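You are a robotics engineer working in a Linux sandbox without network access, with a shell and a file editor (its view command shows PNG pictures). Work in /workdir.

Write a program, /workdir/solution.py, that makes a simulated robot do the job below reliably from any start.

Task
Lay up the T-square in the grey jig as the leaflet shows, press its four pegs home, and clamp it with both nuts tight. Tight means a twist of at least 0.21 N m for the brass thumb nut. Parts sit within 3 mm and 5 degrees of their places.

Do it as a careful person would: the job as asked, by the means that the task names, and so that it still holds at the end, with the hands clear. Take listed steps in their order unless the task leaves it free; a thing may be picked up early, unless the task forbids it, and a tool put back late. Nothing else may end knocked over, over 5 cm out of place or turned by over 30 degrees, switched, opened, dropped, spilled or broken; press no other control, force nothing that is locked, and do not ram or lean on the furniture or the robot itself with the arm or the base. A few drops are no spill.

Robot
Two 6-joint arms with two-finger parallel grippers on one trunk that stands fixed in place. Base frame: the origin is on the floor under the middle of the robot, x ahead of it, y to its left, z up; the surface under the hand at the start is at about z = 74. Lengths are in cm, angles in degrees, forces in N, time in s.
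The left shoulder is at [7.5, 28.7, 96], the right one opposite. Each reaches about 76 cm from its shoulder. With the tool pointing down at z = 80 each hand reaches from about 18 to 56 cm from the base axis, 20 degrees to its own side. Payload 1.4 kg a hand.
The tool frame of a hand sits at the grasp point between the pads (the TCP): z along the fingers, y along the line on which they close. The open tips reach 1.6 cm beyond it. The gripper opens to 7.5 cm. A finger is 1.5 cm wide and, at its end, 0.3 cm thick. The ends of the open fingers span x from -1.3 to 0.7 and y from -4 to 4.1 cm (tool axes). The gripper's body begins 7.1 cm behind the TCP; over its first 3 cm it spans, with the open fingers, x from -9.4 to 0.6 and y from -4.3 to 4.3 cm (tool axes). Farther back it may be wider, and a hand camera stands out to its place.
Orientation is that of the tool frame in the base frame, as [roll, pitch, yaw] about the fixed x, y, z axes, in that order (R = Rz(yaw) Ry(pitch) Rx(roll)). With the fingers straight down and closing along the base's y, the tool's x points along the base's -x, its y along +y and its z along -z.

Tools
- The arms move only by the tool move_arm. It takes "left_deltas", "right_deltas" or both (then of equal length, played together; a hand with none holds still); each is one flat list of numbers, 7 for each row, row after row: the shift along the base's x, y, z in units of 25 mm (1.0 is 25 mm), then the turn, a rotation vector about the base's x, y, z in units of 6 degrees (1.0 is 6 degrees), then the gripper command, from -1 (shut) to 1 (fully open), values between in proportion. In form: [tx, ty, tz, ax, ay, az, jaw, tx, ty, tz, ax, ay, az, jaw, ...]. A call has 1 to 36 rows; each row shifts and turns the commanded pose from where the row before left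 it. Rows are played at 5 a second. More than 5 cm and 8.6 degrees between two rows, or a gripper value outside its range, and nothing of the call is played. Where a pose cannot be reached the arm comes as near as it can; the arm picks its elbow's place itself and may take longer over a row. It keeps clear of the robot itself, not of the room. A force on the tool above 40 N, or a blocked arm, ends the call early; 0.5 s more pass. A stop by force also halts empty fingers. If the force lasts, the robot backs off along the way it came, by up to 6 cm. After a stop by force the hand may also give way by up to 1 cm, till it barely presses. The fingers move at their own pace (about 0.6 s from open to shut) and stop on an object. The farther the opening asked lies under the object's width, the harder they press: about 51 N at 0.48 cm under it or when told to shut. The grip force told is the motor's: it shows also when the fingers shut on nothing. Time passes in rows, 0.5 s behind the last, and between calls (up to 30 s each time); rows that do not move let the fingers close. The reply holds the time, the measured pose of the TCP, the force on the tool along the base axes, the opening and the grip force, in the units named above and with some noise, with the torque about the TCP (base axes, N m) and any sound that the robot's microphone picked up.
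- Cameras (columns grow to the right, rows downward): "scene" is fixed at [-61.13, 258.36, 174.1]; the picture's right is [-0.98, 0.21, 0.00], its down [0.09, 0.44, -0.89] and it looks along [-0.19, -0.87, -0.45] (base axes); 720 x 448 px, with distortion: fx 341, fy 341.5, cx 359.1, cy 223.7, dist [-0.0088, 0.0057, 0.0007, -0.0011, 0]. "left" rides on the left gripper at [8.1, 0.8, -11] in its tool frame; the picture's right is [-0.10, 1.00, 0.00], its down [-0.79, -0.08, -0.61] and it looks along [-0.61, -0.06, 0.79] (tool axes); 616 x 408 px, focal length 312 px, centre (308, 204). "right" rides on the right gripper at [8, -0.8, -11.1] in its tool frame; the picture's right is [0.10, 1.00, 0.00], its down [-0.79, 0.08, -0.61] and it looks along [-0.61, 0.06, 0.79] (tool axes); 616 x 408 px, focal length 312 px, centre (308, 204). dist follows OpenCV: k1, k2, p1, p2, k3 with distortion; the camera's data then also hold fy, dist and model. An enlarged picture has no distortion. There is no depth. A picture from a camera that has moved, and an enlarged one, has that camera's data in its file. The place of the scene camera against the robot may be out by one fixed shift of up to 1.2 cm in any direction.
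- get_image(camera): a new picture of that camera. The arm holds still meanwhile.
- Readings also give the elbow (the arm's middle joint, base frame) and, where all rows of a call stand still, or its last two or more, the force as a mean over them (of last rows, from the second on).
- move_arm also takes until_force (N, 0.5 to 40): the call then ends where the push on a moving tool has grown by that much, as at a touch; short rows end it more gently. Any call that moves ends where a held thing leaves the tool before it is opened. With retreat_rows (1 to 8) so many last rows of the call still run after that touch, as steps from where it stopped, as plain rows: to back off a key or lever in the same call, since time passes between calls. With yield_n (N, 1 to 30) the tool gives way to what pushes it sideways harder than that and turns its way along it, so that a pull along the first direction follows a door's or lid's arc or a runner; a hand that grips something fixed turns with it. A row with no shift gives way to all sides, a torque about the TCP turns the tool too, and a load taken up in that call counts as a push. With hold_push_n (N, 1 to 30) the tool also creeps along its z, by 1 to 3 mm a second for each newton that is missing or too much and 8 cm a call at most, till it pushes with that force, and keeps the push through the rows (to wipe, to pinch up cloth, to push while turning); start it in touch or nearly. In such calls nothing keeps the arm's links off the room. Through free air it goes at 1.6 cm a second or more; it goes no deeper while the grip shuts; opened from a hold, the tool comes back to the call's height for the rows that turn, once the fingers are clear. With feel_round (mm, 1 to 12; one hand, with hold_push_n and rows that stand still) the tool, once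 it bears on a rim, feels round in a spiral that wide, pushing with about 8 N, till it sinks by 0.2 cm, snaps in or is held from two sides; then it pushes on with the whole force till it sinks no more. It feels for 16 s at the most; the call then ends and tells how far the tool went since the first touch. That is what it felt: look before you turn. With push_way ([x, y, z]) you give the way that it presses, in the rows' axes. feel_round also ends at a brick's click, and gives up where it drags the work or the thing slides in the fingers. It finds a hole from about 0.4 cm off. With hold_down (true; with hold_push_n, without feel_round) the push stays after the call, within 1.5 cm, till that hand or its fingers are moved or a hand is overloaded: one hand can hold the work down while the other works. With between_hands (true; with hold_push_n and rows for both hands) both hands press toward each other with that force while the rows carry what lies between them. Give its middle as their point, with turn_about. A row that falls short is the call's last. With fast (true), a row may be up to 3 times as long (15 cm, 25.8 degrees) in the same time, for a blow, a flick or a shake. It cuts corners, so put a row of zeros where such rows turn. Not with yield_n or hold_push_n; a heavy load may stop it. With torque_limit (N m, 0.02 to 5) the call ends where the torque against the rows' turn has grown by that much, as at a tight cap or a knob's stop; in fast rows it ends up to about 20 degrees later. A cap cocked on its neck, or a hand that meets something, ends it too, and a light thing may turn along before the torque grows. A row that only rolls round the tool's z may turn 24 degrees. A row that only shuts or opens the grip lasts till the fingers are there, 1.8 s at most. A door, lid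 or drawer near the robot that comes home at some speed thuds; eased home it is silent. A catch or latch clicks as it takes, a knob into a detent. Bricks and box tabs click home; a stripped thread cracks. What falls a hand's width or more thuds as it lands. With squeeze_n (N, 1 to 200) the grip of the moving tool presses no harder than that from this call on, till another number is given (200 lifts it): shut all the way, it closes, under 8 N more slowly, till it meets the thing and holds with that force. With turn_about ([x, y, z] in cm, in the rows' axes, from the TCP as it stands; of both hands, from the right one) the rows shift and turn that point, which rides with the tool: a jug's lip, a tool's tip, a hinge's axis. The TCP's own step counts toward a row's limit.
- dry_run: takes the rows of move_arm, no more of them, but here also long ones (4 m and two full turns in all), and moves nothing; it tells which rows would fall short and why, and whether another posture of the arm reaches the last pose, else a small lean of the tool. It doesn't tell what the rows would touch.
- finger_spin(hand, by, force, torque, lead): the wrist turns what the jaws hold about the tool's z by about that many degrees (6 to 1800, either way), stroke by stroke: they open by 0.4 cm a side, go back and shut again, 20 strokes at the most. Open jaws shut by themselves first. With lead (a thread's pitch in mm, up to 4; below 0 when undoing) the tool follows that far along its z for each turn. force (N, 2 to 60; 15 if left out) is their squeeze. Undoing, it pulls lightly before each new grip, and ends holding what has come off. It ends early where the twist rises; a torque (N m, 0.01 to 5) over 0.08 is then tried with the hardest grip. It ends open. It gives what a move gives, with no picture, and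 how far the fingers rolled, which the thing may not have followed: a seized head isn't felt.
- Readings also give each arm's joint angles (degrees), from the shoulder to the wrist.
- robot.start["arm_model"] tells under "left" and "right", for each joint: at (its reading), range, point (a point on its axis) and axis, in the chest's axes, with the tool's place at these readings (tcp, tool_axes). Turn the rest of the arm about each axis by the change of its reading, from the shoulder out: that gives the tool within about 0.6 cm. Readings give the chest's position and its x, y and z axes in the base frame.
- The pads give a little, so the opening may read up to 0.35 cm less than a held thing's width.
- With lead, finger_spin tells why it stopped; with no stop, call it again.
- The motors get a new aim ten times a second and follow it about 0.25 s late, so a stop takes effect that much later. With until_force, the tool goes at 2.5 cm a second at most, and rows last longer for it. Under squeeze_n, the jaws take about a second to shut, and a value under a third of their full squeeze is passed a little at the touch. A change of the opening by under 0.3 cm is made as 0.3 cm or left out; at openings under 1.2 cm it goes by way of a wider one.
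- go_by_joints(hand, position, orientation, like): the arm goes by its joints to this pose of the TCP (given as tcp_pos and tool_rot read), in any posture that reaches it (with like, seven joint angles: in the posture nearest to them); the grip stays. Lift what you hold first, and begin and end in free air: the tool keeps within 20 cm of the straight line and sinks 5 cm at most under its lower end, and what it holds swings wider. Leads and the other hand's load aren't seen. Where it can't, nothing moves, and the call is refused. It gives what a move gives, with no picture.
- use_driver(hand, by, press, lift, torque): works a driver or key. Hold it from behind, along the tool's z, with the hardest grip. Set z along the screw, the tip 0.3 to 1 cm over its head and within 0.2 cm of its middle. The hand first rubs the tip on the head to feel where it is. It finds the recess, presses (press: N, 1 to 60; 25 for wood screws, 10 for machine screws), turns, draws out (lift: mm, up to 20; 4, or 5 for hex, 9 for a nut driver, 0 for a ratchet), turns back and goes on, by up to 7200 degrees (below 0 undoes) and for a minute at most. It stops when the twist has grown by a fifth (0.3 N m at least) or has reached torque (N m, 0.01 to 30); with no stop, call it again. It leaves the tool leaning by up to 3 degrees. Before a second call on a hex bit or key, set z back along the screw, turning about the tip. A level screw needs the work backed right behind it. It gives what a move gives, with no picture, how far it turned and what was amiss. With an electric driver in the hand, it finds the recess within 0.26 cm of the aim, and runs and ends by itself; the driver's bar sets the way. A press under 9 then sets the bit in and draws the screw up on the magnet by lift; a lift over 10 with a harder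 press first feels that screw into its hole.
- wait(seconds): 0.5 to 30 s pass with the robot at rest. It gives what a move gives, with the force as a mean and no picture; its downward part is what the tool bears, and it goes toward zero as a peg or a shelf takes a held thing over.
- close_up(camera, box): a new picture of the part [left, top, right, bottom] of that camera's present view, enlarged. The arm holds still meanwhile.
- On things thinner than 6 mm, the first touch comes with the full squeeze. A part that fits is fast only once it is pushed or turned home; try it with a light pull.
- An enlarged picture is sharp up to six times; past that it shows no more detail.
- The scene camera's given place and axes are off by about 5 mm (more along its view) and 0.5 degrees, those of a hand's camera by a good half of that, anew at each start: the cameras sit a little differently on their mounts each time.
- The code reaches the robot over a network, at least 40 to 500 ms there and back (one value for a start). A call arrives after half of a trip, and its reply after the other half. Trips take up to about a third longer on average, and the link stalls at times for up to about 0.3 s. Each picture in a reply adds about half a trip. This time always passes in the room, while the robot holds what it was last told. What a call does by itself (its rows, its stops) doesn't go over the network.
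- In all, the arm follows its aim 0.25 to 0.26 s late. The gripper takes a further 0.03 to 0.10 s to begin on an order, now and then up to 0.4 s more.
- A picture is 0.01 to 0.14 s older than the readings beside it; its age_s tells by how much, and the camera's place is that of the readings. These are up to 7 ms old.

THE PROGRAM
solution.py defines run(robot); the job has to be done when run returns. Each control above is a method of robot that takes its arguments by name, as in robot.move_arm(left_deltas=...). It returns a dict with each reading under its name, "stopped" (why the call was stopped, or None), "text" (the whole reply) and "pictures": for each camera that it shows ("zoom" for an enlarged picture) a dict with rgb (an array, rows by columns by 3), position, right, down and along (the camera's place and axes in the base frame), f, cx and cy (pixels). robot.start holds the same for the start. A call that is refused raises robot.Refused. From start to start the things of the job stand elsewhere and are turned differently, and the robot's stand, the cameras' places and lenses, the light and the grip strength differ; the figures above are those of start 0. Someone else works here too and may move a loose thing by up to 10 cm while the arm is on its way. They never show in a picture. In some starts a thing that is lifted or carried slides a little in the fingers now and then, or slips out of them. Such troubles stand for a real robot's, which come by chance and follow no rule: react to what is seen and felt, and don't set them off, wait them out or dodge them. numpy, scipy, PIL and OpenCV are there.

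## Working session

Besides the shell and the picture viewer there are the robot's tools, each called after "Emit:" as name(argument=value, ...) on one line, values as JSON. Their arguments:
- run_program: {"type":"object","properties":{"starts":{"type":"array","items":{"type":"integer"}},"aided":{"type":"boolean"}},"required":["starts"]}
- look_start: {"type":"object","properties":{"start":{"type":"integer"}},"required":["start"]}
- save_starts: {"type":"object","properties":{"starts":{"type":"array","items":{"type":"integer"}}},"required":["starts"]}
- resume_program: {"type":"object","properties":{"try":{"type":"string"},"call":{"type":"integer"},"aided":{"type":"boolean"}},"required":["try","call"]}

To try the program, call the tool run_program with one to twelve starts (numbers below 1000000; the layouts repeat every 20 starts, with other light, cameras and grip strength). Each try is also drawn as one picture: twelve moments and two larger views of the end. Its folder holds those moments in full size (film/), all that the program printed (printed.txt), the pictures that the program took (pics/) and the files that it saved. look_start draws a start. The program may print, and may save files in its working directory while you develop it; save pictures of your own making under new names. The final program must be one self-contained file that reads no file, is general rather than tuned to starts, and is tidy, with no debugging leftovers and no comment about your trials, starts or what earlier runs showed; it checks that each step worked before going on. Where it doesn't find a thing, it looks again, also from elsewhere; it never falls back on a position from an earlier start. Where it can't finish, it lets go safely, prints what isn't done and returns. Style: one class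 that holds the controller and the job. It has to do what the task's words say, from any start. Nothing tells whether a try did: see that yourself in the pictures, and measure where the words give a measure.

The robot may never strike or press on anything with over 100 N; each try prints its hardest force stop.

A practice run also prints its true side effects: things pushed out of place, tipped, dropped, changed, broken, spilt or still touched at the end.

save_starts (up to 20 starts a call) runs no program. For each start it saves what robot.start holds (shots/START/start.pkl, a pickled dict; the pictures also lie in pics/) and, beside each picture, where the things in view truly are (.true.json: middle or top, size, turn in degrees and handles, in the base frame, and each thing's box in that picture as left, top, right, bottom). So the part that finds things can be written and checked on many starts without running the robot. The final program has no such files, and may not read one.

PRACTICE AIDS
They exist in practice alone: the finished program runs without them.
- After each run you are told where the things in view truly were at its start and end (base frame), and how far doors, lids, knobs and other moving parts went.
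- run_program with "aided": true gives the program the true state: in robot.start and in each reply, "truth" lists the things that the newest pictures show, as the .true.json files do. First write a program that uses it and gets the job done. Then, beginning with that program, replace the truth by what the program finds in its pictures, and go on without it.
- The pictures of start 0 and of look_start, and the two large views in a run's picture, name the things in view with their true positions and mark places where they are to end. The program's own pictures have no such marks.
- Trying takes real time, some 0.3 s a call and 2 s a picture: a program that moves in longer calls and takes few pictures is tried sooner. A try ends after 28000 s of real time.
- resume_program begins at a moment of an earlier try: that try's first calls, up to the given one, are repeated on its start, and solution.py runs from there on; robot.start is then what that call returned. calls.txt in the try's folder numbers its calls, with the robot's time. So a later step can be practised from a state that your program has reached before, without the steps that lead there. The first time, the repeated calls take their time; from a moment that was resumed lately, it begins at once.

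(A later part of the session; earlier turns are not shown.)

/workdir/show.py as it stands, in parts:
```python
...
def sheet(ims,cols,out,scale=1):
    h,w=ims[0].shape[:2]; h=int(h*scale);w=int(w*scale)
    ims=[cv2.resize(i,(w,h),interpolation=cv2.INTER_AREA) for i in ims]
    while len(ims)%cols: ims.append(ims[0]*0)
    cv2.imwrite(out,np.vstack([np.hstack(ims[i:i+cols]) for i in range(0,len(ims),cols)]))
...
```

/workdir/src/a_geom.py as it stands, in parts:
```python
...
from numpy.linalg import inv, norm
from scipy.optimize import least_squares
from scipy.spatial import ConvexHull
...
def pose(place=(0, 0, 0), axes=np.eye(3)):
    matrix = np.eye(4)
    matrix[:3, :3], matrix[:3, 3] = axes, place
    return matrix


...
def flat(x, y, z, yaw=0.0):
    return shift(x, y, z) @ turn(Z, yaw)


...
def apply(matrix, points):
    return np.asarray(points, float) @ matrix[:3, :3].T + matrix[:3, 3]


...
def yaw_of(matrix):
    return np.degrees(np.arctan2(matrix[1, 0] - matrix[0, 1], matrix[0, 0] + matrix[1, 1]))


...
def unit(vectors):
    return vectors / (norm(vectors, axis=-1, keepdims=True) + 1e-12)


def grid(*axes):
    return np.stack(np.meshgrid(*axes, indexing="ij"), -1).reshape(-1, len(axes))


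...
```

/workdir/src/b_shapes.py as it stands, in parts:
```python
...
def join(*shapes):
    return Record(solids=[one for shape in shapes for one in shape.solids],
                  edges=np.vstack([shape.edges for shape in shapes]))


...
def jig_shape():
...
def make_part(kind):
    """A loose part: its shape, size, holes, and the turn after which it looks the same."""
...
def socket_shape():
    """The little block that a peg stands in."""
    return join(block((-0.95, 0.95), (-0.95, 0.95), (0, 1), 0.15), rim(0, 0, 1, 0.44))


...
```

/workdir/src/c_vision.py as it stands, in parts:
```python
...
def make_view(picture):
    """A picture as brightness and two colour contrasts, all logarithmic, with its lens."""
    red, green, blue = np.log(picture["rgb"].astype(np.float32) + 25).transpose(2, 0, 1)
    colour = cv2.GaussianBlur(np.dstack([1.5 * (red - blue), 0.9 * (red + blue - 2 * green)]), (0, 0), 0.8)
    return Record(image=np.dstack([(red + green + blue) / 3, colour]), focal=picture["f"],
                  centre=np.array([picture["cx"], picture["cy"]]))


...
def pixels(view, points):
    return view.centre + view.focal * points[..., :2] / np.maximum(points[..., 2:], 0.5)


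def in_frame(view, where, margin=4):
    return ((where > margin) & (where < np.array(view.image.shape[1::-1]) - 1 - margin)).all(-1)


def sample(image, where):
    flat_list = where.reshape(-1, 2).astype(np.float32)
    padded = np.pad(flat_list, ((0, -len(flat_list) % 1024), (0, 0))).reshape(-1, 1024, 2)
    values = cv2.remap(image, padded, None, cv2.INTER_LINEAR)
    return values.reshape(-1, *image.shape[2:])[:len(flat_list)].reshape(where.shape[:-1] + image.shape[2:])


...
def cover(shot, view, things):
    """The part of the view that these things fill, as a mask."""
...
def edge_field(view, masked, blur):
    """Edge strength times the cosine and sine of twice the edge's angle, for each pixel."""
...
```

```bash
cd /workdir && for f in src/d_arm.py src/e_ctrl.py src/f_survey.py devhook.py exp.py dev.py mk.sh show.py; do echo "#### $f"; cat $f; done
```

```text
#### src/d_arm.py

# ---------------------------------------------------------------- arms

BAND = np.array([0.4, 1.5, 1.3, 1.0, 0.7, 0.63])            # lag at which friction lets a joint go
SCATTER = np.array([0.09, 0.16, 0.27, 0.2, 0.13, 0.11])     # how unevenly a joint comes to rest
STIFFNESS = np.array([80, 80, 80, 11, 11, 11]) * np.pi / 180    # N m per degree of lag
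RUN_UP = np.array([0.5, 0.6, 0.7, 0.7, 0.7, 0.7])
ELBOW_STRAIGHT = 18
SHOULDER = 1


def make_arm(model, chest):
    """The chain of one arm's six moving joints."""
    joints = [i for i, (low, high) in enumerate(model["range"]) if high > low]
    limits = np.array(model["range"], float)[joints]
    limits[2, 0] = ELBOW_STRAIGHT
    axes = Rotation.from_matrix(np.array(model["tool_axes"]).T).as_matrix()
    return Record(joints=joints, limits=limits, zero=np.array(model["at"])[joints],
                  points=np.array(model["point"])[joints] + chest, axes=unit(np.array(model["axis"])[joints]),
                  tool=pose(np.add(model["tcp"], chest), axes))


def forward(arm, angles):
    """The tool's pose, and its shift and turn per radian of each joint."""
    chain, points, axes = np.eye(4), [], []
    for point, axis, angle in zip(arm.points, arm.axes, np.radians(angles - arm.zero)):
        points.append(chain[:3, :3] @ point + chain[:3, 3])
        axes.append(chain[:3, :3] @ axis)
        spin = cv2.Rodrigues(axis * angle)[0]
        chain = chain @ pose(point - spin @ point, spin)
    tool = chain @ arm.tool
    return tool, np.vstack([np.cross(axes, tool[:3, 3] - points).T, np.transpose(axes)])


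def inverse(arm, goal, angles=None):
    """Joint angles for a tool pose, and the room (degrees) left to the nearest joint limit."""
    if angles is None:
        dx, dy = goal[:2, 3] - arm.points[0, :2]
        angles = np.array([np.degrees(np.arctan2(dy, dx)) * arm.axes[0, 2], 50, 60, 60, 90, 0])
    weight = np.array([1, 1, 1, 10, 10, 10])
    for _ in range(30):
        tool, rates = forward(arm, angles)
        error, rates = gap(goal, tool) * weight, rates * weight[:, None]
        if norm(error) < 0.002:
            break
        step = np.degrees(np.linalg.solve(rates.T @ rates + 0.3 * np.eye(6), rates.T @ error))
        angles = angles + step * min(1, 20 / np.abs(step).max())
        angles[2] = max(angles[2], ELBOW_STRAIGHT - 3)
    room = np.minimum(angles - arm.limits[:, 0], arm.limits[:, 1] - angles).min()
    return angles, room if norm(error) < 0.02 else min(room, 0) - norm(error)


def between(start, goal, step=2.0, angle=6.0):
    """Evenly spaced poses along the straight way to goal, the start left out."""
    way = gap(goal, start)
    count = int(max(1, np.ceil(norm(way[:3]) / step), np.ceil(np.degrees(norm(way[3:])) / angle)))
    return [pose(start[:3, 3] + t * way[:3], twist(t * way)[:3, :3] @ start[:3, :3])
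            for t in np.arange(1, count + 1) / count]

#### src/e_ctrl.py

class Trouble(Exception):
    """A step did not work."""


class TSquareJob:
    """The controller for the two soft arms, and the job that they do."""

    def __init__(self, robot):
        self.robot, self.reply = robot, robot.start
        self.hands = [Record(side=side, arm=make_arm(robot.start["arm_model"][side], robot.start["chest position"]),
                             lag=np.array([-BAND, BAND]), jaw=1.0, held=None, offsets=np.zeros(6), sag=0.0,
                             base=np.eye(4), mount=None, aside=sign) for side, sign in (("left", 1), ("right", -1))]
        self.read(robot.start)
        for hand in self.hands:
            hand.aim, hand.sent = hand.angles.copy(), hand.reading
        self.jig = Record(name="jig", shape=jig_shape(), pose=None)
        self.floor = TABLE + BOARD
        self.parts, self.fixtures = [], []

    # ------------------------------------------------------------ the controller

    def read(self, reply):
        """Takes over the readings; the finely read tool pose sharpens the joint angles."""
        self.reply = reply
        for hand in self.hands:
            axes = Rotation.from_euler("xyz", reply[hand.side + "_tool_rot"], degrees=True).as_matrix()
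            hand.reading = pose(reply[hand.side + "_tcp_pos"], axes)
            angles = np.array(reply[hand.side + "_joint angles"])[hand.arm.joints]
            tool, rates = forward(hand.arm, angles)
            weight = np.array([80, 80, 80, 1400, 1400, 1400])
            rates = np.vstack([rates * weight[:, None], 1600 * np.eye(6)])
            error = np.r_[gap(hand.reading, tool) * weight, np.zeros(6)]
            hand.angles = angles + np.degrees(np.linalg.lstsq(rates, error, rcond=None)[0])
            hand.width = reply[hand.side + "_grip_width"]
            hand.force, hand.torque = np.array(reply[hand.side + "_wrist_force"]), np.array(reply[hand.side + "_torque"])

    def tool(self, hand, angles=None):
        """Where the tool truly is at these motor angles."""
        return hand.base @ forward(hand.arm, (hand.angles if angles is None else angles) + hand.offsets)[0]

    def solve(self, hand, goal, near=None):
        angles, room = inverse(hand.arm, inv(hand.base) @ goal, None if near is None else near + hand.offsets)
        angles = angles - hand.offsets
        return angles, min(room, (angles - hand.arm.limits[:, 0]).min(), (hand.arm.limits[:, 1] - angles).min())

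    def play(self, *plans, hold=1):
        """Sends each hand, given as (hand, aims), through its aims for the joints, one for each row."""
        sheets = {}
        for hand, aims in plans:
            rows = []
            for aim in aims:
                hand.aim = np.clip(aim, *(hand.arm.limits.T + [[0.5], [-0.5]]))
                for goal in between(hand.sent, forward(hand.arm, hand.aim)[0], 4.8, 8.4):
                    way, hand.sent = gap(goal, hand.sent), goal
                    rows.append([*way[:3] / 2.5, *np.degrees(way[3:]) / 6, hand.jaw])
            sheets[hand.side] = rows, [0] * 6 + [hand.jaw]
        count = max(len(rows) for rows, _ in sheets.values()) + hold
        for first in range(0, count, 36):
            self.read(self.robot.move_arm(**{
                side + "_deltas": np.ravel((rows + [still] * count)[:count][first:first + 36]).tolist()
                for side, (rows, still) in sheets.items()}))
            if self.reply["stopped"] or any("reach" in key for key in self.reply):
                self.recover([hand for hand, _ in plans])

    def recover(self, hands):
        raise Trouble(f"the move was stopped: {self.reply['text']}")

    def lead(self, hand, path, force=None):
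        """Aims that draw the joints along a path against their friction, and that push with force."""
        steps = np.clip(np.diff([hand.angles, *path], axis=0) / 0.08, -1, 1)
        aims = path + hand.lag.mean(0) + steps * (hand.lag[1] - hand.lag[0]) / 2
        if force is not None:
            aims += [forward(hand.arm, angles)[1][:3].T @ force / 100 / STIFFNESS for angles in path]
        return list(aims)

    def trace(self, hand, goals, step=2.0, angle=6.0):
        """The joint angles along straight ways through these tool poses."""
        path, here = [hand.angles], self.tool(hand)
        for goal in goals:
            for point in between(here, goal, step, angle):
                angles, room = self.solve(hand, point, path[-1])
                if room < -4:
                    raise Trouble(f"the {hand.side} hand cannot get to {point[:3, 3].round(1)}")
                path.append(angles)
            here = goal
        return np.array(path[1:])

    def travel(self, hand, *goals, step=2.0):
        """Moves through free air, to within a few millimetres."""
        path = self.trace(hand, goals, step)
        self.play((hand, self.lead(hand, path)), hold=2)

    def relax(self, *hands):
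        self.play(*[(hand, [hand.angles + hand.lag.mean(0)]) for hand in hands], hold=0)

    def settle(self, hand, goal, weights, within, spare=()):
        """Brings the tool to a pose as finely as friction allows.

        weights turns the tool's error into lengths that matter; joints in spare are left as they
        are, since a later move takes up their share. A joint stops unevenly but then stays put,
        so each try backs off and runs up only those joints that promise the best result.
        """
        want = self.solve(hand, goal, hand.angles)[0]
        rates = weights @ forward(hand.arm, want + hand.offsets)[1] * np.pi / 180
        run_up = np.sign(-rates[2] - 1e-9 * np.ones(6)) * np.array([0, 1, 1, 0, 0, 0]) + np.array([1, 0, 0, -1, 1, 1])
        for j in spare:
            rates = rates - np.outer(rates[:, j], rates[:, j] @ rates) / (rates[:, j] @ rates[:, j])
        for attempt in range(10):
            error = rates @ (want - hand.angles)
            if norm(error) < within * (1 + 0.08 * attempt):
                return
            choices = []
            for used in itertools.product((0, 1), repeat=6):
                used = np.array(used)
                if used.any() and not used[list(spare)].any():
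                    some = rates * used
                    step = np.linalg.solve(some.T @ some + 1e-4 * np.eye(6), some.T @ error)
                    scatter = (some * SCATTER) ** 2
                    choices.append((norm(error - some @ step) ** 2 + 0.25 * scatter.sum(), used, step))
            _, used, step = min(choices, key=lambda choice: choice[0])
            way = np.where(np.abs(step) > 1.0, np.sign(step), run_up)
            ahead, behind = np.where(way > 0, hand.lag[::-1], hand.lag)
            target, rest = hand.angles + step, hand.angles + step + hand.lag.mean(0)
            back = np.where(used & (np.abs(step) <= 1.0), target - way * RUN_UP + behind, rest - step)
            forth = np.where(used, target + ahead, rest)
            still = np.where(used, 0, hand.aim - rest) * (np.abs(hand.aim - rest) < 0.3 * BAND)
            self.play((hand, [aim + still for aim in (back, back, forth, forth, forth, rest)]), hold=0)
            hand.lag[(way > 0).astype(int), np.arange(6)] += used * 0.4 * np.clip(target - hand.angles, -0.6, 0.6)

    def set_jaw(self, hand, width):
        hand.jaw = float(np.clip(width / 3.75 - 1, -1, 1))
        self.play((hand, []), hold=4)

    # ------------------------------------------------------------ looking

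    def gripper(self, hand):
        return Record(shape=gripper_shape(max(hand.width, 0.02)), pose=self.tool(hand), blur=0.2)

    def look(self, hand, *details):
        """A shot from the hand's camera, with an enlarged view of each set of points in details."""
        picture = self.robot.get_image(camera=hand.side)["pictures"][hand.side]
        shot = Record(camera=self.tool(hand) @ hand.mount, views=[make_view(picture)], hand=hand,
                      angles=hand.angles.copy(), gripper=self.gripper(hand))
        for points in details:
            self.enlarge(shot, points)
        return shot

    def enlarge(self, shot, points):
        whole = shot.views[0]
        frame = np.array(whole.image.shape[1::-1])
        where = np.clip(pixels(whole, apply(inv(shot.camera), points)), 0, frame)
        size = frame * np.clip(((np.ptp(where, axis=0) + 16) / frame).max(), 1 / 5, 1 / 1.6)
        corner = np.clip((where.min(0) + where.max(0) - size) / 2, 0, frame - size)
        box = np.r_[corner, corner + size].round().astype(int).tolist()
        shot.views.append(make_view(self.robot.close_up(camera=shot.hand.side, box=box)["pictures"]["zoom"]))

    def find_mount(self, hand):
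        """Measures how the camera sits on the hand, from the fingers in its picture."""
        picture = self.robot.start["pictures"][hand.side]
        hand.mount = inv(hand.reading) @ camera_of(picture)
        shot = Record(camera=self.tool(hand) @ hand.mount, views=[make_view(picture)], hand=hand)
        fingers = Record(shape=finger_edges(hand.width), pose=self.tool(hand))
        tips = [apply(fingers.pose, grid((-3, 1), a * hand.width / 2 + span(0.8, 0.8), (-1.5, 1.8))) for a in (1, -1)]
        for points in tips:
            self.enlarge(shot, points)
        whole = Record(camera=shot.camera, views=shot.views[:1])
        field = edge_field(whole.views[0], np.zeros(whole.views[0].image.shape[:2], bool), 1.5)
        shifts = grid(span(0.8, 0.05), span(0.8, 0.05), [0]) @ shot.camera[:3, :3].T
        move = shift(*shifts[scan(whole, whole.views[0], field, *outline(fingers, shot.camera[:3, 3]), shifts).argmax()])
        for looks, reaches in ((whole, (4, 3, 3, 2, 2, 1.5)), (shot, (2, 1.5, 1.5, 1, 1))):
            move, met, _ = align([looks], [fingers], [], shot.camera, (0.25, 0.25, 0.25, 0.35, 0.35, 0.35), reaches, move)
        if met > 0.4:
            hand.mount = inv(fingers.pose) @ inv(move) @ shot.camera

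#### src/f_survey.py
    def spot_jig(self, shot):
        """The jig's pose as this shot alone shows it and its covariance, or None."""
        fits = []
        for rough in jig_by_colour(shot, [shot.gripper], self.floor):
            move, met, spread = align([shot], [Record(shape=self.jig.shape, pose=rough)], [shot.gripper], rough,
                                      (1, 1, 1, 4, 4, 4), (5, 4, 4, 3, 3, 2, 2, 1.5, 1.5, 1, 1))
            if met > 0.55 and np.trace(spread[:3, :3]) < 0.15 ** 2 and lean_of(move @ rough) < 14:
                fits.append((met, move @ rough, spread))
        return max(fits, key=lambda fit: fit[0])[1:] if fits else None

    def calibrate(self, sightings):
        """Finds the joints' offsets that make all sightings of the jig agree, and the jig's pose."""
        mounts = [hand.mount for hand in self.hands]
        seen = [(shot, inv(shot.camera) @ found, inv(np.linalg.cholesky(spread + np.diag([0.1] * 3 + [0.003] * 3) ** 2)))
                for shot, found, spread in sightings]
        expected = np.tile([2, 2, 2, 3, 3, 4] + [0.3, 0.3, 0.5] + [0.006] * 3, 2)

        def misfit(values):
            self.jig.pose = flat(values[0], values[1], self.floor, values[2])
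            for hand, mount, own in zip(self.hands, mounts, values[3:].reshape(2, -1)):
                hand.offsets, hand.base, hand.mount = own[:6], shift(*own[6:9]), twist(np.r_[0, 0, 0, own[9:]]) @ mount
            errors = [weight @ untwist(inv(self.jig.pose) @ self.tool(shot.hand, shot.angles) @ shot.hand.mount @ jig)
                      for shot, jig, weight in seen]
            return np.concatenate(errors + [values[3:] / expected])

        first = sightings[0][1]
        start = np.r_[first[:2, 3], yaw_of(first), np.zeros(24)]
        return misfit(least_squares(misfit, start, x_scale=np.r_[1, 1, 1, expected], loss="soft_l1", f_scale=2).x)

    def survey(self):
        """Looks the work place over with both hands, finds the jig and calibrates the arms on it."""
        shots, sightings = [], []
        for hand in self.hands:
            self.find_mount(hand)
            hand.jaw = -1.0
            for x, y, z, heading, tilt in SURVEY:
                self.travel(hand, pointing((x, y * hand.aside - 6, z), heading * hand.aside, tilt))
                shots.append(self.look(hand))
                found = self.spot_jig(shots[-1])
                if found:
                    sightings.append((shots[-1], *found))
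            self.travel(hand, pointing((36, 30 * hand.aside, 96), 0, 5))
        if any(sum(shot.hand is hand for shot, _, _ in sightings) < 2 for hand in self.hands):
            raise Trouble("the jig was not found")
        self.calibrate(sightings)
        for shot in shots:
            shot.gripper.pose = self.tool(shot.hand, shot.angles)
            shot.camera = shot.gripper.pose @ shot.hand.mount
        return shots

#### devhook.py

import pickle, time, sys
class Tap:
    def __init__(s,robot): s.r=robot; s.start=robot.start; s.n=0; s.pics=[]; s.Refused=robot.Refused
    def __getattr__(s,name):
        def f(**k):
            r=getattr(s.r,name)(**k); s.n+=1
            if name in('get_image','close_up'): s.pics.append(list(r['pictures'].values())[0])
            return r
        return f
_mv=make_view
def make_view(p):
    v=_mv(p); v.rgb=p['rgb']; return v
#### exp.py
SURVEY=[(52,27,96,0,16),(43,18,95,0,7),(54,9,90,-10,32),(44,12,92,-65,10),(42,3,89,15,8)]
def run(robot):
    s=TSquareJob(Tap(robot)); shots=s.survey(); print(s.jig.pose[:3,3].round(2),yaw_of(s.jig.pose))
    for h in s.hands: print(h.offsets.round(1),h.base[:3,3].round(2))
    for sh in shots:
        for v in sh.views: v.image=None
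    pickle.dump((shots,s.hands,s.jig.pose),open('sv.pkl','wb'))
#### dev.py
import pickle,glob,sys,time
for _f in sorted(glob.glob('/workdir/src/[a-d]_*.py')): exec(compile(open(_f).read(),_f,'exec'))
from show import sheet
np.set_printoptions(precision=2,suppress=True,linewidth=170)
def tool_of(r,h): return pose(r[h+'_tcp_pos'],Rotation.from_euler('xyz',r[h+'_tool_rot'],degrees=True).as_matrix())
def draw(rgb,view,cam,things,others=(),scale=1,cols=((0,255,0),(255,0,255),(0,255,255),(255,255,0),(0,0,255))):
    im=cv2.resize((255*(rgb[:,:,::-1]/255.)**.7).astype('uint8'),None,fx=scale,fy=scale,interpolation=cv2.INTER_CUBIC)
    for i,t in enumerate(things):
        P,_=outline(t,cam[:3,3],list(things)+list(others)); P=apply(inv(cam),P)
        for u,v in pixels(view,P[P[:,2]>1]):
            if abs(u)+abs(v)<3000: cv2.circle(im,(int(((u+.5)*scale-.5)*16),int(((v+.5)*scale-.5)*16)),12,cols[i%len(cols)],-1,cv2.LINE_AA,4)
    return cv2.rotate(im,cv2.ROTATE_180)
DEG=np.array([1,1,1,57.3,57.3,57.3])
#### mk.sh
cat src/[a-h]_*.py devhook.py exp.py > solution.py
#### show.py
import cv2,numpy as np,pickle,sys,glob,os
def sheet(ims,cols,out,scale=1):
    h,w=ims[0].shape[:2]; h=int(h*scale);w=int(w*scale)
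    ims=[cv2.resize(i,(w,h),interpolation=cv2.INTER_AREA) for i in ims]
    while len(ims)%cols: ims.append(ims[0]*0)
    cv2.imwrite(out,np.vstack([np.hstack(ims[i:i+cols]) for i in range(0,len(ims),cols)]))
if __name__=='__main__':
    d=glob.glob(f'runs/{int(sys.argv[1]):03d}_*')[0]
    fs=sorted(glob.glob(d+'/pics/*.png'),key=lambda f:int(os.path.basename(f).split('_')[0]))[3:]
    fs=eval('fs['+sys.argv[2]+']')
    ims=[]
    for f in fs:
        im=cv2.imread(f)
        if im.shape[1]==616: im=cv2.rotate(im,cv2.ROTATE_180)
        cv2.putText(im,os.path.basename(f)[:-4],(5,25),0,.8,(0,255,0),2); ims.append(im)
    sheet(ims,int(sys.argv[3]),'v/a.png',float(sys.argv[4]))
```

```bash
cd /workdir && cat > t6.py <<'E'
from dev import *
shots,hands,jp=pickle.load(open('runs/012_start7/sv.pkl','rb'))
ims=[cv2.rotate(s.views[0].rgb[:,:,::-1].copy(),cv2.ROTATE_180) for s in shots]
sheet(ims,3,'v/a.png',0.85)
print(jp)
E
python t6.py; cat shots/0/pics/*scene.true.json | head -c 5000; ls shots/0/pics
```

```text
[[ 1.    0.04  0.   54.74]
 [-0.04  1.    0.   -8.17]
 [ 0.    0.    1.   74.9 ]
 [ 0.    0.    0.    1.  ]]
{"time_s": 0.0, "things": [{"name": "dark head cheek", "centre": [54.5, 24.0, 76.3], "size": [3.8, 15.2, 1.0], "yaw": -90.0, "tilt": 0, "foot_top_z": [75.8, 76.7], "box": [100, 209, 128, 215]}, {"name": "long stem", "centre": [70.9, -6.5, 76.0], "size": [28.0, 3.8, 0.5], "yaw": -90.0, "tilt": 0, "foot_top_z": [75.8, 76.3], "box": [94, 190, 117, 205]}, {"name": "red head cheek", "centre": [54.5, 32.0, 76.1], "size": [3.8, 15.2, 0.6], "yaw": -90.0, "tilt": 0, "foot_top_z": [75.8, 76.4], "box": [94, 215, 124, 221]}, {"name": "clamping bar", "centre": [57.5, 16.2, 76.4], "size": [3.0, 22.4, 1.2], "yaw": -90.0, "tilt": 0, "foot_top_z": [75.8, 77.0], "box": [94, 204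, 132, 211]}, {"name": "filler block", "centre": [67.5, -29.0, 76.0], "size": [3.8, 5.7, 0.5], "yaw": -90.0, "tilt": 0, "foot_top_z": [75.8, 76.3]}, {"name": "filler block", "centre": [67.5, -37.0, 76.0], "size": [3.8, 5.7, 0.5], "yaw": -90.0, "tilt": 0, "foot_top_z": [75.8, 76.3]}, {"name": "brass thumb nut", "centre": [49.5, -29.0, 75.6], "size": [3.0, 3.0, 1.5], "yaw": -90.0, "tilt": 0, "foot_top_z": [74.9, 76.4]}, {"name": "brass thumb nut", "centre": [49.5, -37.0, 75.6], "size": [3.0, 3.0, 1.5], "yaw": -90.0, "tilt": 0, "foot_top_z": [74.9, 76.4]}, {"name": "birch peg", "centre": [58.0, -27.5, 76.3], "size": [0.8, 0.8, 2.9], "yaw": -90.0, "tilt": 0, "foot_top_z": [74.9, 77.8]}, {"name": "birch peg", "centre": [58.0, -32.0, 76.3], "size": [0.8, 0.8, 2.9], "yaw": -90.0, "tilt": 0, "foot_top_z": [74.9, 77.8]}, {"name": "birch peg", "centre": [58.0, -36.5, 76.3], "size": [0.8, 0.8, 2.9], "yaw": -90.0, "tilt": 0, "foot_top_z": [74.9, 77.8]}, {"name": "birch peg", "centre": [58.0, -41.0, 76.3], "size": [0.8, 0.8, 2.9], "yaw": -90.0, "tilt": 0, "foot_top_z": [74.9, 77.8]}, {"name": "squaring jig", "centre": [54.3, -6.5, 78.4], "size": [32.0, 22.8, 7.1], "yaw": -90.0, "tilt": 0, "foot_top_z": [74.9, 82.0], "box": [105, 185, 154, 207]}]}000_left.json
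000_left.png
000_left.true.json
000_right.json
000_right.png
000_right.true.json
000_scene.json
000_scene.png
000_scene.true.json
```

View /workdir/v/a.png

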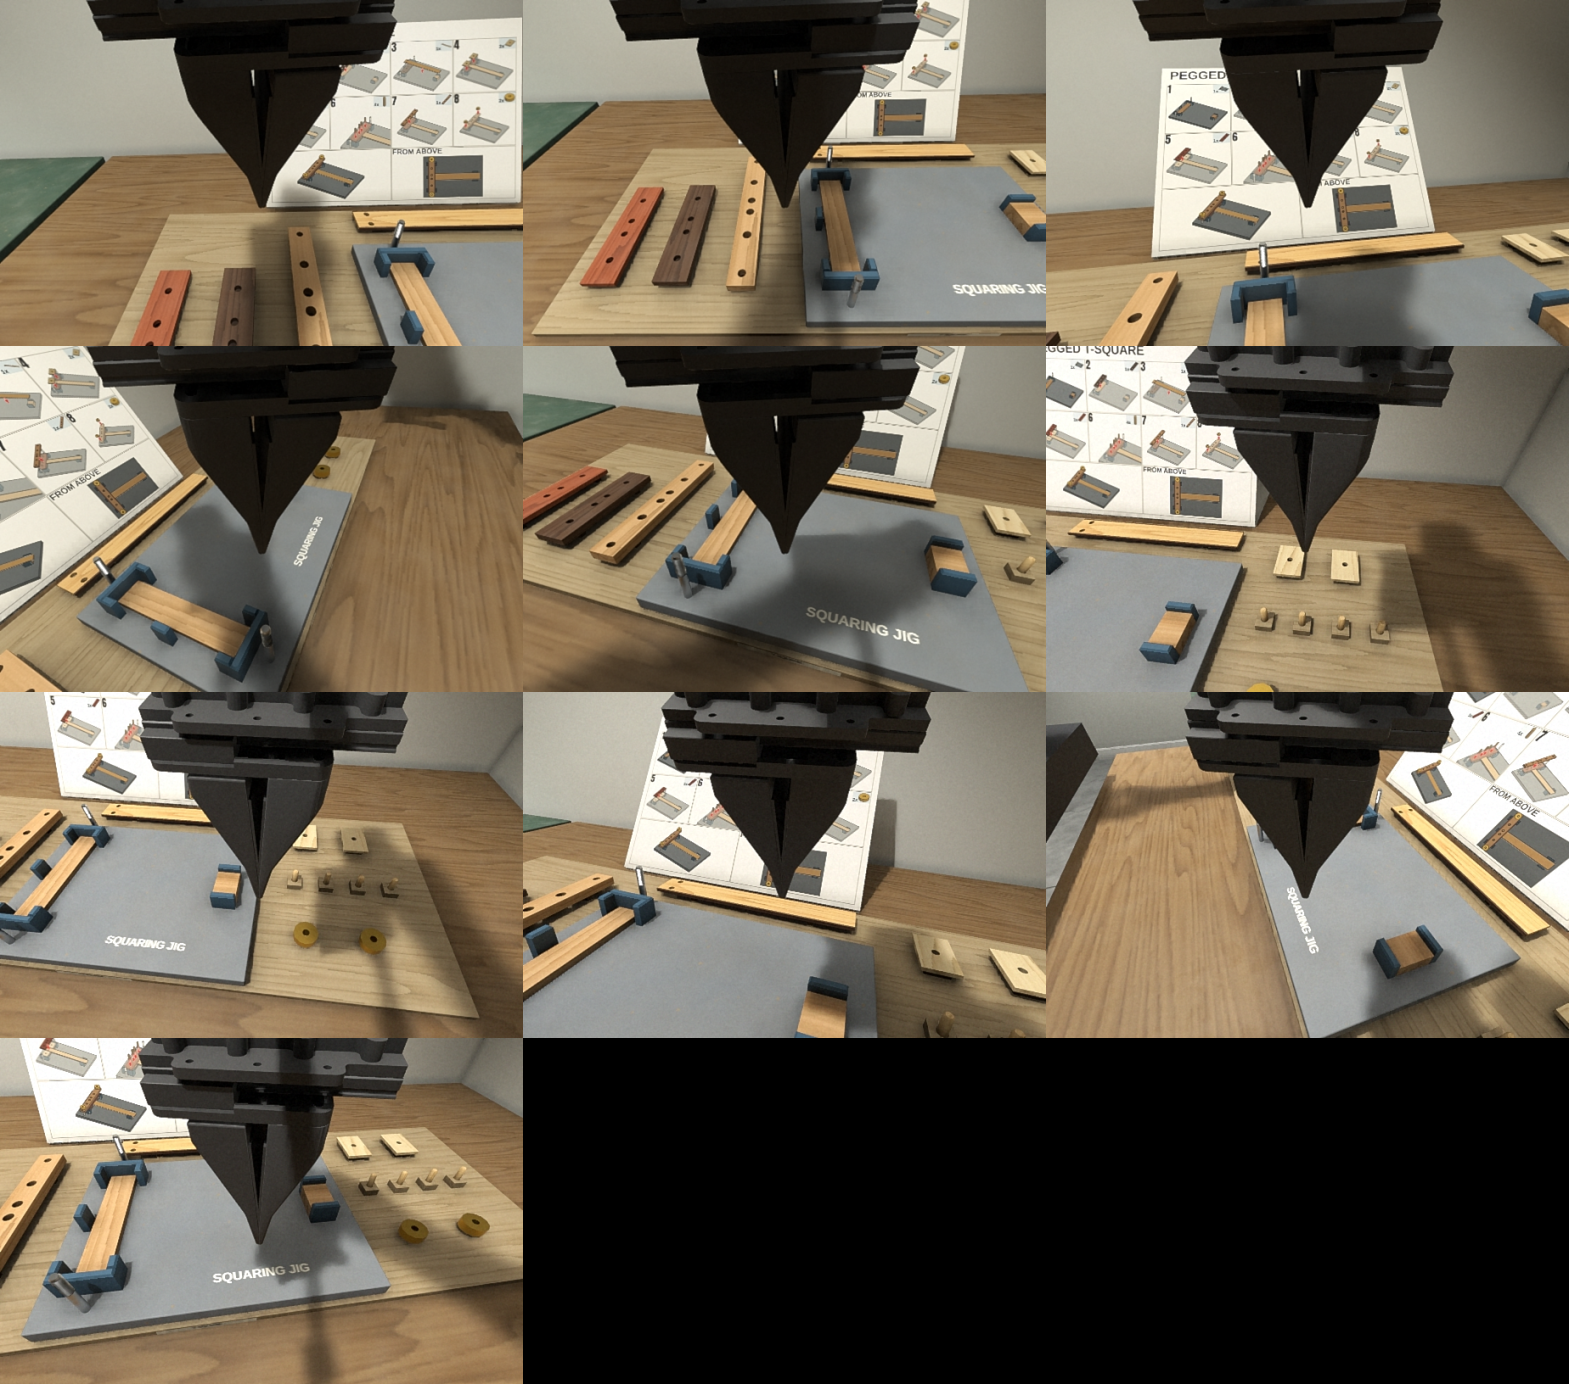

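```bash
cd /workdir && cat >> src/c_vision.py <<'E'


def from_above(shots, screens, level, xs, ys):
    """The edges (as complex numbers) and the dark spots on a level plane, merged from all shots."""
    points = grid(xs, ys, [level]).reshape(len(xs), len(ys), 3).transpose(1, 0, 2)
    edges, spots, weights = 0, 0, 3e-3
    for shot in shots:
        view, ahead = shot.views[0], apply(inv(shot.camera), points)
        where = pixels(view, ahead)
        taken = sample(cover(shot, view, [shot.gripper] + screens).astype(np.float32), where) > 0
        free = in_frame(view, where) & (ahead[..., 2] > 2) & ~taken
        image = sample(cv2.GaussianBlur(view.image, (0, 0), 0.7), where)
        dip = cv2.GaussianBlur(image[..., 0], (0, 0), 4.5) - cv2.GaussianBlur(image[..., 0], (0, 0), 1.5)
        weight = free * (shot.camera[2, 3] - level) / (ahead ** 2).sum(2)
        edges = edges + weight * (edge_field(Record(image=image), ~free, 1.2) @ (1, 1j))
        spots, weights = spots + weight * np.tanh(dip / 0.3), weights + weight
    return edges / weights, cv2.dilate(spots / weights, np.ones((3, 3)))


def search(shots, screens, thing, level, area, count):
    """The likeliest poses, within an area, of a thing that lies flat with its underside at level."""
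    cell, top = 0.15, thing.size[2]
    xs, ys = (np.arange(low, high, cell) for low, high in area)
    edges, spots = from_above(shots, screens, level + top, xs, ys)
    size = [fft.next_fast_len(n) for n in edges.shape]
    edges, spots = fft.fft2(edges.astype(np.complex64), size), fft.fft2(spots.astype(np.complex64), size)
    rows = thing.shape.edges[np.abs(thing.shape.edges[:, 2] - top) < 0.01]
    rows = rows[(rows[:, 8] < 0.5) | (rows[:, 11] < 0.5)]
    across = np.abs(rows[:, 4]) > 0.7
    share = np.where(across, 0.35 / across.sum(), 0.65 / (~across).sum())
    best, best_yaw = np.full(size, -1.0), np.zeros(size)
    for yaw in np.arange(0, thing.period, np.degrees(0.5 / thing.size[0])):
        spin, stamps = np.exp(1j * np.radians(yaw)), np.zeros((2, *size), np.complex64)
        marks = [(rows[:, :2], share * (spin * (rows[:, 3:5] @ (1, 1j))) ** 2),
                 (np.reshape(thing.holes, (-1, 2)), 0.5 / max(len(thing.holes), 1))]
        for stamp, (places, values) in zip(stamps, marks):
            places = spin * (places @ (1, 1j)) / cell
            np.add.at(stamp, (np.rint(places.imag).astype(int) % size[0], np.rint(places.real).astype(int) % size[1]), values)
        stamps = fft.fft2(stamps).conj()
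        score = fft.ifft2(edges * stamps[0] + spots * stamps[1]).real
        best_yaw[score > best], best = yaw, np.maximum(score, best)
    best, found = best[:len(ys), :len(xs)], []
    for _ in range(count):
        i, j = np.unravel_index(best.argmax(), best.shape)
        found.append((best[i, j], flat(xs[j], ys[i], level, best_yaw[i, j])))
        best[np.hypot(*np.meshgrid(xs - xs[j], ys - ys[i])) < 0.8 * thing.size[1]] = -1
    return found
E
sed -i 's/^from scipy.optimize/from scipy import fft\nfrom scipy.optimize/' src/a_geom.py
cat > t7.py <<'E'
from dev import *
def load(n):
    shots,hands,jp=pickle.load(open(f'runs/012_start{n}/sv.pkl','rb'))
    for s in shots:
        for v in s.views: v.image=make_view(dict(rgb=v.rgb,f=1,cx=1,cy=1)).image
    return shots,hands,Record(shape=jig_shape(),pose=jp)
if __name__=='__main__':
  for n in map(int,sys.argv[1:]):
    shots,hands,jig=load(n)
    toW=flat(54.3,-6.5,74.9)@inv(jig.pose)
    sock=Record(kind='socket',shape=socket_shape(),size=(1.9,1.9,1.0),holes=[],period=90)
    for k,c in(('stem',1),('bar',1),('dark cheek',2),('filler',2),('nut',2),('socket',4)):
        p=sock if k=='socket' else make_part(k); t=time.time()
        f=search(shots,[jig],p,74.9+(0 if k in('nut','socket') else .9),((36,82),(-52,44)),c+2)
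        print(n,k,f'{time.time()-t:.1f}s',' | '.join(f'{s:.2f} {(toW@P)[0,3]:.1f},{(toW@P)[1,3]:.1f},{yaw_of(toW@P):.0f}' for s,P in f))
E
python t7.py 7 6
```

```text
7 stem 1.8s 0.71 70.8,-6.5,90 | 0.57 60.1,16.2,-179 | 0.56 58.9,32.4,-174
7 bar 1.0s 0.83 57.4,16.3,180 | 0.47 52.1,16.2,180 | 0.42 67.8,-9.6,89
7 dark cheek 0.8s 0.94 54.1,31.9,2 | 0.86 54.5,24.1,-179 | 0.62 57.7,16.3,-179 | 0.51 50.8,31.6,2
7 filler 0.5s 0.92 49.6,32.0,2 | 0.86 67.5,-37.1,2 | 0.85 59.3,32.4,2 | 0.83 67.5,-29.0,2
7 nut 0.4s 1.00 49.3,-29.1,2 | 0.96 49.3,-37.0,2 | 0.65 47.9,16.5,2 | 0.59 56.9,16.7,2
7 socket 0.4s 0.29 49.4,35.2,2 | 0.28 51.1,35.2,2 | 0.27 47.8,35.3,2 | 0.27 75.2,-12.0,78 | 0.26 75.3,-9.2,78 | 0.26 50.1,-29.7,78
6 stem 1.6s 0.75 70.8,-6.5,89 | 0.57 54.7,44.3,-92 | 0.57 56.0,16.1,-0
6 bar 0.8s 0.81 57.5,16.3,-180 | 0.45 67.9,-9.6,90 | 0.43 52.1,16.3,-180
6 dark cheek 0.8s 0.97 54.1,31.8,1 | 0.86 54.5,24.0,-180 | 0.56 57.7,16.6,-180 | 0.49 50.8,31.9,1
6 filler 0.5s 0.90 59.2,32.2,1 | 0.89 49.6,32.0,1 | 0.84 67.5,-29.1,1 | 0.84 55.8,32.1,1
6 nut 0.4s 1.00 49.3,-29.1,1 | 0.95 49.4,-37.0,1 | 0.65 47.9,16.3,1 | 0.61 53.5,16.5,1
6 socket 0.4s 0.30 48.2,35.3,1 | 0.28 49.8,35.2,1 | 0.26 50.1,-29.5,77 | 0.26 76.0,-14.3,77 | 0.25 76.0,-16.0,77 | 0.25 76.1,-12.4,77
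```

```bash
cd /workdir && cat > t8.py <<'E'
from t7 import *
ims=[]
for n in (6,11,14,15):
    shots,hands,jig=load(n)
    for i in (5,6,9):
        s=shots[i]; W=jig.pose@inv(flat(54.3,-6.5,74.9))
        u,v=pixels(s.views[0],apply(inv(s.camera)@W,[58,-34,76])).astype(int)
        im=cv2.getRectSubPix(s.views[0].rgb[:,:,::-1].copy(),(200,100),(float(u),float(v)))
        ims.append(cv2.resize(cv2.rotate(im,cv2.ROTATE_180),None,fx=2.5,fy=2.5,interpolation=cv2.INTER_CUBIC))
sheet(ims,3,'v/a.png',1)
E
python t8.py
```

```text
(no output)
```

View /workdir/v/a.png

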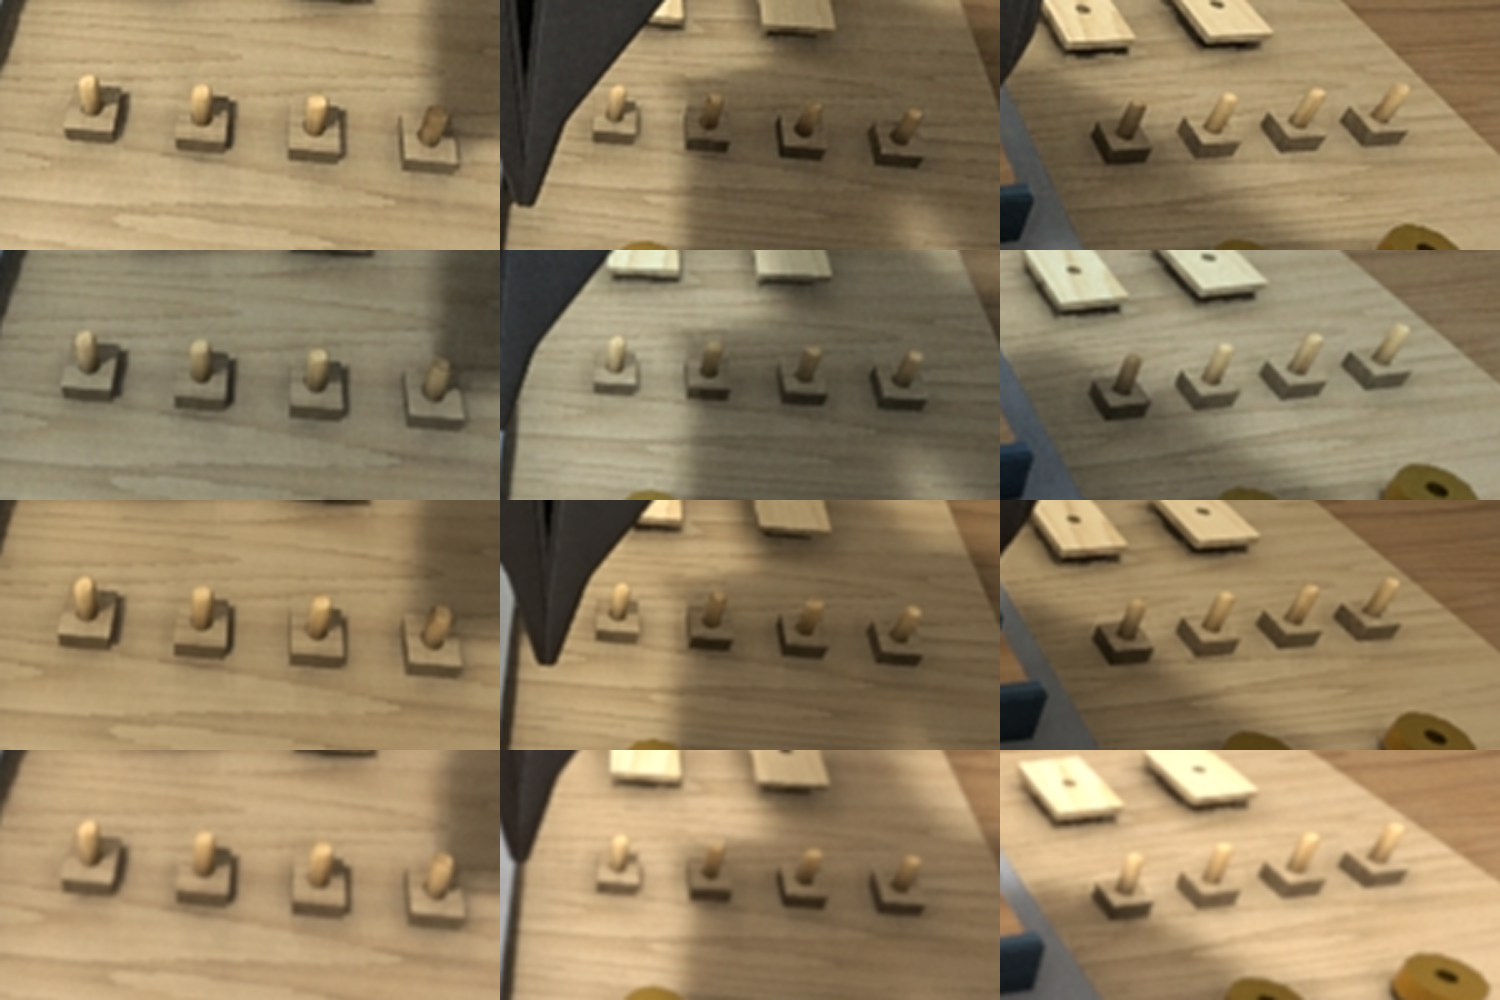

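```bash
cd /workdir && cat >> src/c_vision.py <<'E'


def search_pegs(shots, screens, level, area, count):
    """The likeliest places of upright pegs: a warm stripe over the shaded face of a socket."""
    places = grid(*(np.arange(low, high, 0.2) for low, high in area), [level])
    total, weights = 0, 4e-4
    for shot in shots:
        view, back = shot.views[0], shot.camera[:3, 3] - places
        toward = unit(back * (1, 1, 0))
        image = np.dstack([cv2.GaussianBlur(view.image[..., :2], (0, 0), 0.8), ~cover(shot, view, [shot.gripper] + screens)])

        def at(nearer, aside, up):
            spots = places + nearer * toward + aside * np.cross(Z, toward) + up * Z
            return sample(image, pixels(view, apply(inv(shot.camera), spots))).T

        face, peg = (at(1, -0.4, 0.5) + at(1, 0.4, 0.5)) / 2, (at(0, 0, 2.1) + at(0, 0, 2.6)) / 2
        around = [at(2.1, 0, 0), at(0.8, -2.1, 0.5), at(0.8, 2.1, 0.5), (at(0.3, -0.7, 1) + at(0.3, 0.7, 1)) / 2]
        beside = [at(0, -0.9, 2.4), at(0, 0.9, 2.4), at(0, 0, 4.4)]
        weight = np.min([face, peg, *around, *beside], axis=0)[2] * (apply(inv(shot.camera), places)[:, 2] > 2) / (back ** 2).sum(1)
        total = total + weight * (np.tanh((np.min(around, axis=0) - face)[0] / 0.25)
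                                  + np.tanh((peg - np.max(beside, axis=0))[1] / 0.15))
        weights = weights + weight
    score, found = total / weights, []
    for _ in range(count):
        found.append((score.max(), pose(places[score.argmax()])))
        score[norm(places - places[score.argmax()], axis=1) < 2] = -2
    return found
E
cat > t8.py <<'E'
from t7 import *
for n in map(int,sys.argv[1:]):
    shots,hands,jig=load(n)
    toW=flat(54.3,-6.5,74.9)@inv(jig.pose)
    t=time.time()
    f=search_pegs(shots,[jig],74.9,((36,82),(-52,44)),7)
    print(n,f'{time.time()-t:.1f}s',' | '.join(f'{s:.2f} {(toW@P)[0,3]:.1f},{(toW@P)[1,3]:.1f}' for s,P in f))
E
python t8.py 6 7 11 14 15 18
```

```text
6 0.8s 1.52 57.9,-32.2 | 1.51 58.0,-36.6 | 1.47 58.0,-27.8 | 1.36 58.1,-41.0 | 1.19 52.9,31.3 | 1.15 47.7,15.9 | 0.95 70.4,4.3
7 0.8s 1.57 58.0,-27.8 | 1.52 57.9,-32.2 | 1.51 57.9,-36.6 | 1.36 58.0,-41.0 | 1.22 47.5,15.8 | 1.15 52.7,31.2 | 1.08 54.7,31.3
11 0.9s 1.55 57.9,-36.5 | 1.54 57.9,-27.5 | 1.53 57.9,-32.1 | 1.34 47.8,16.0 | 1.32 57.9,-40.9 | 1.24 58.0,15.7 | 0.99 49.5,-29.2
14 0.9s 1.53 57.9,-36.5 | 1.52 57.8,-32.1 | 1.48 57.9,-27.7 | 1.31 58.2,-41.1 | 0.98 75.5,-10.4 | 0.93 47.5,15.9 | 0.91 54.8,31.4
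15 0.8s 1.50 57.9,-32.1 | 1.50 57.9,-36.7 | 1.43 57.9,-27.7 | 1.20 58.1,-41.1 | 1.16 47.5,15.9 | 1.06 52.9,31.4 | 1.04 75.4,-10.5
18 0.8s 1.56 57.9,-27.7 | 1.55 57.9,-32.1 | 1.54 57.8,-36.5 | 1.33 58.0,-40.9 | 1.20 47.7,16.0 | 1.07 52.9,31.3 | 0.99 75.5,-10.5
```

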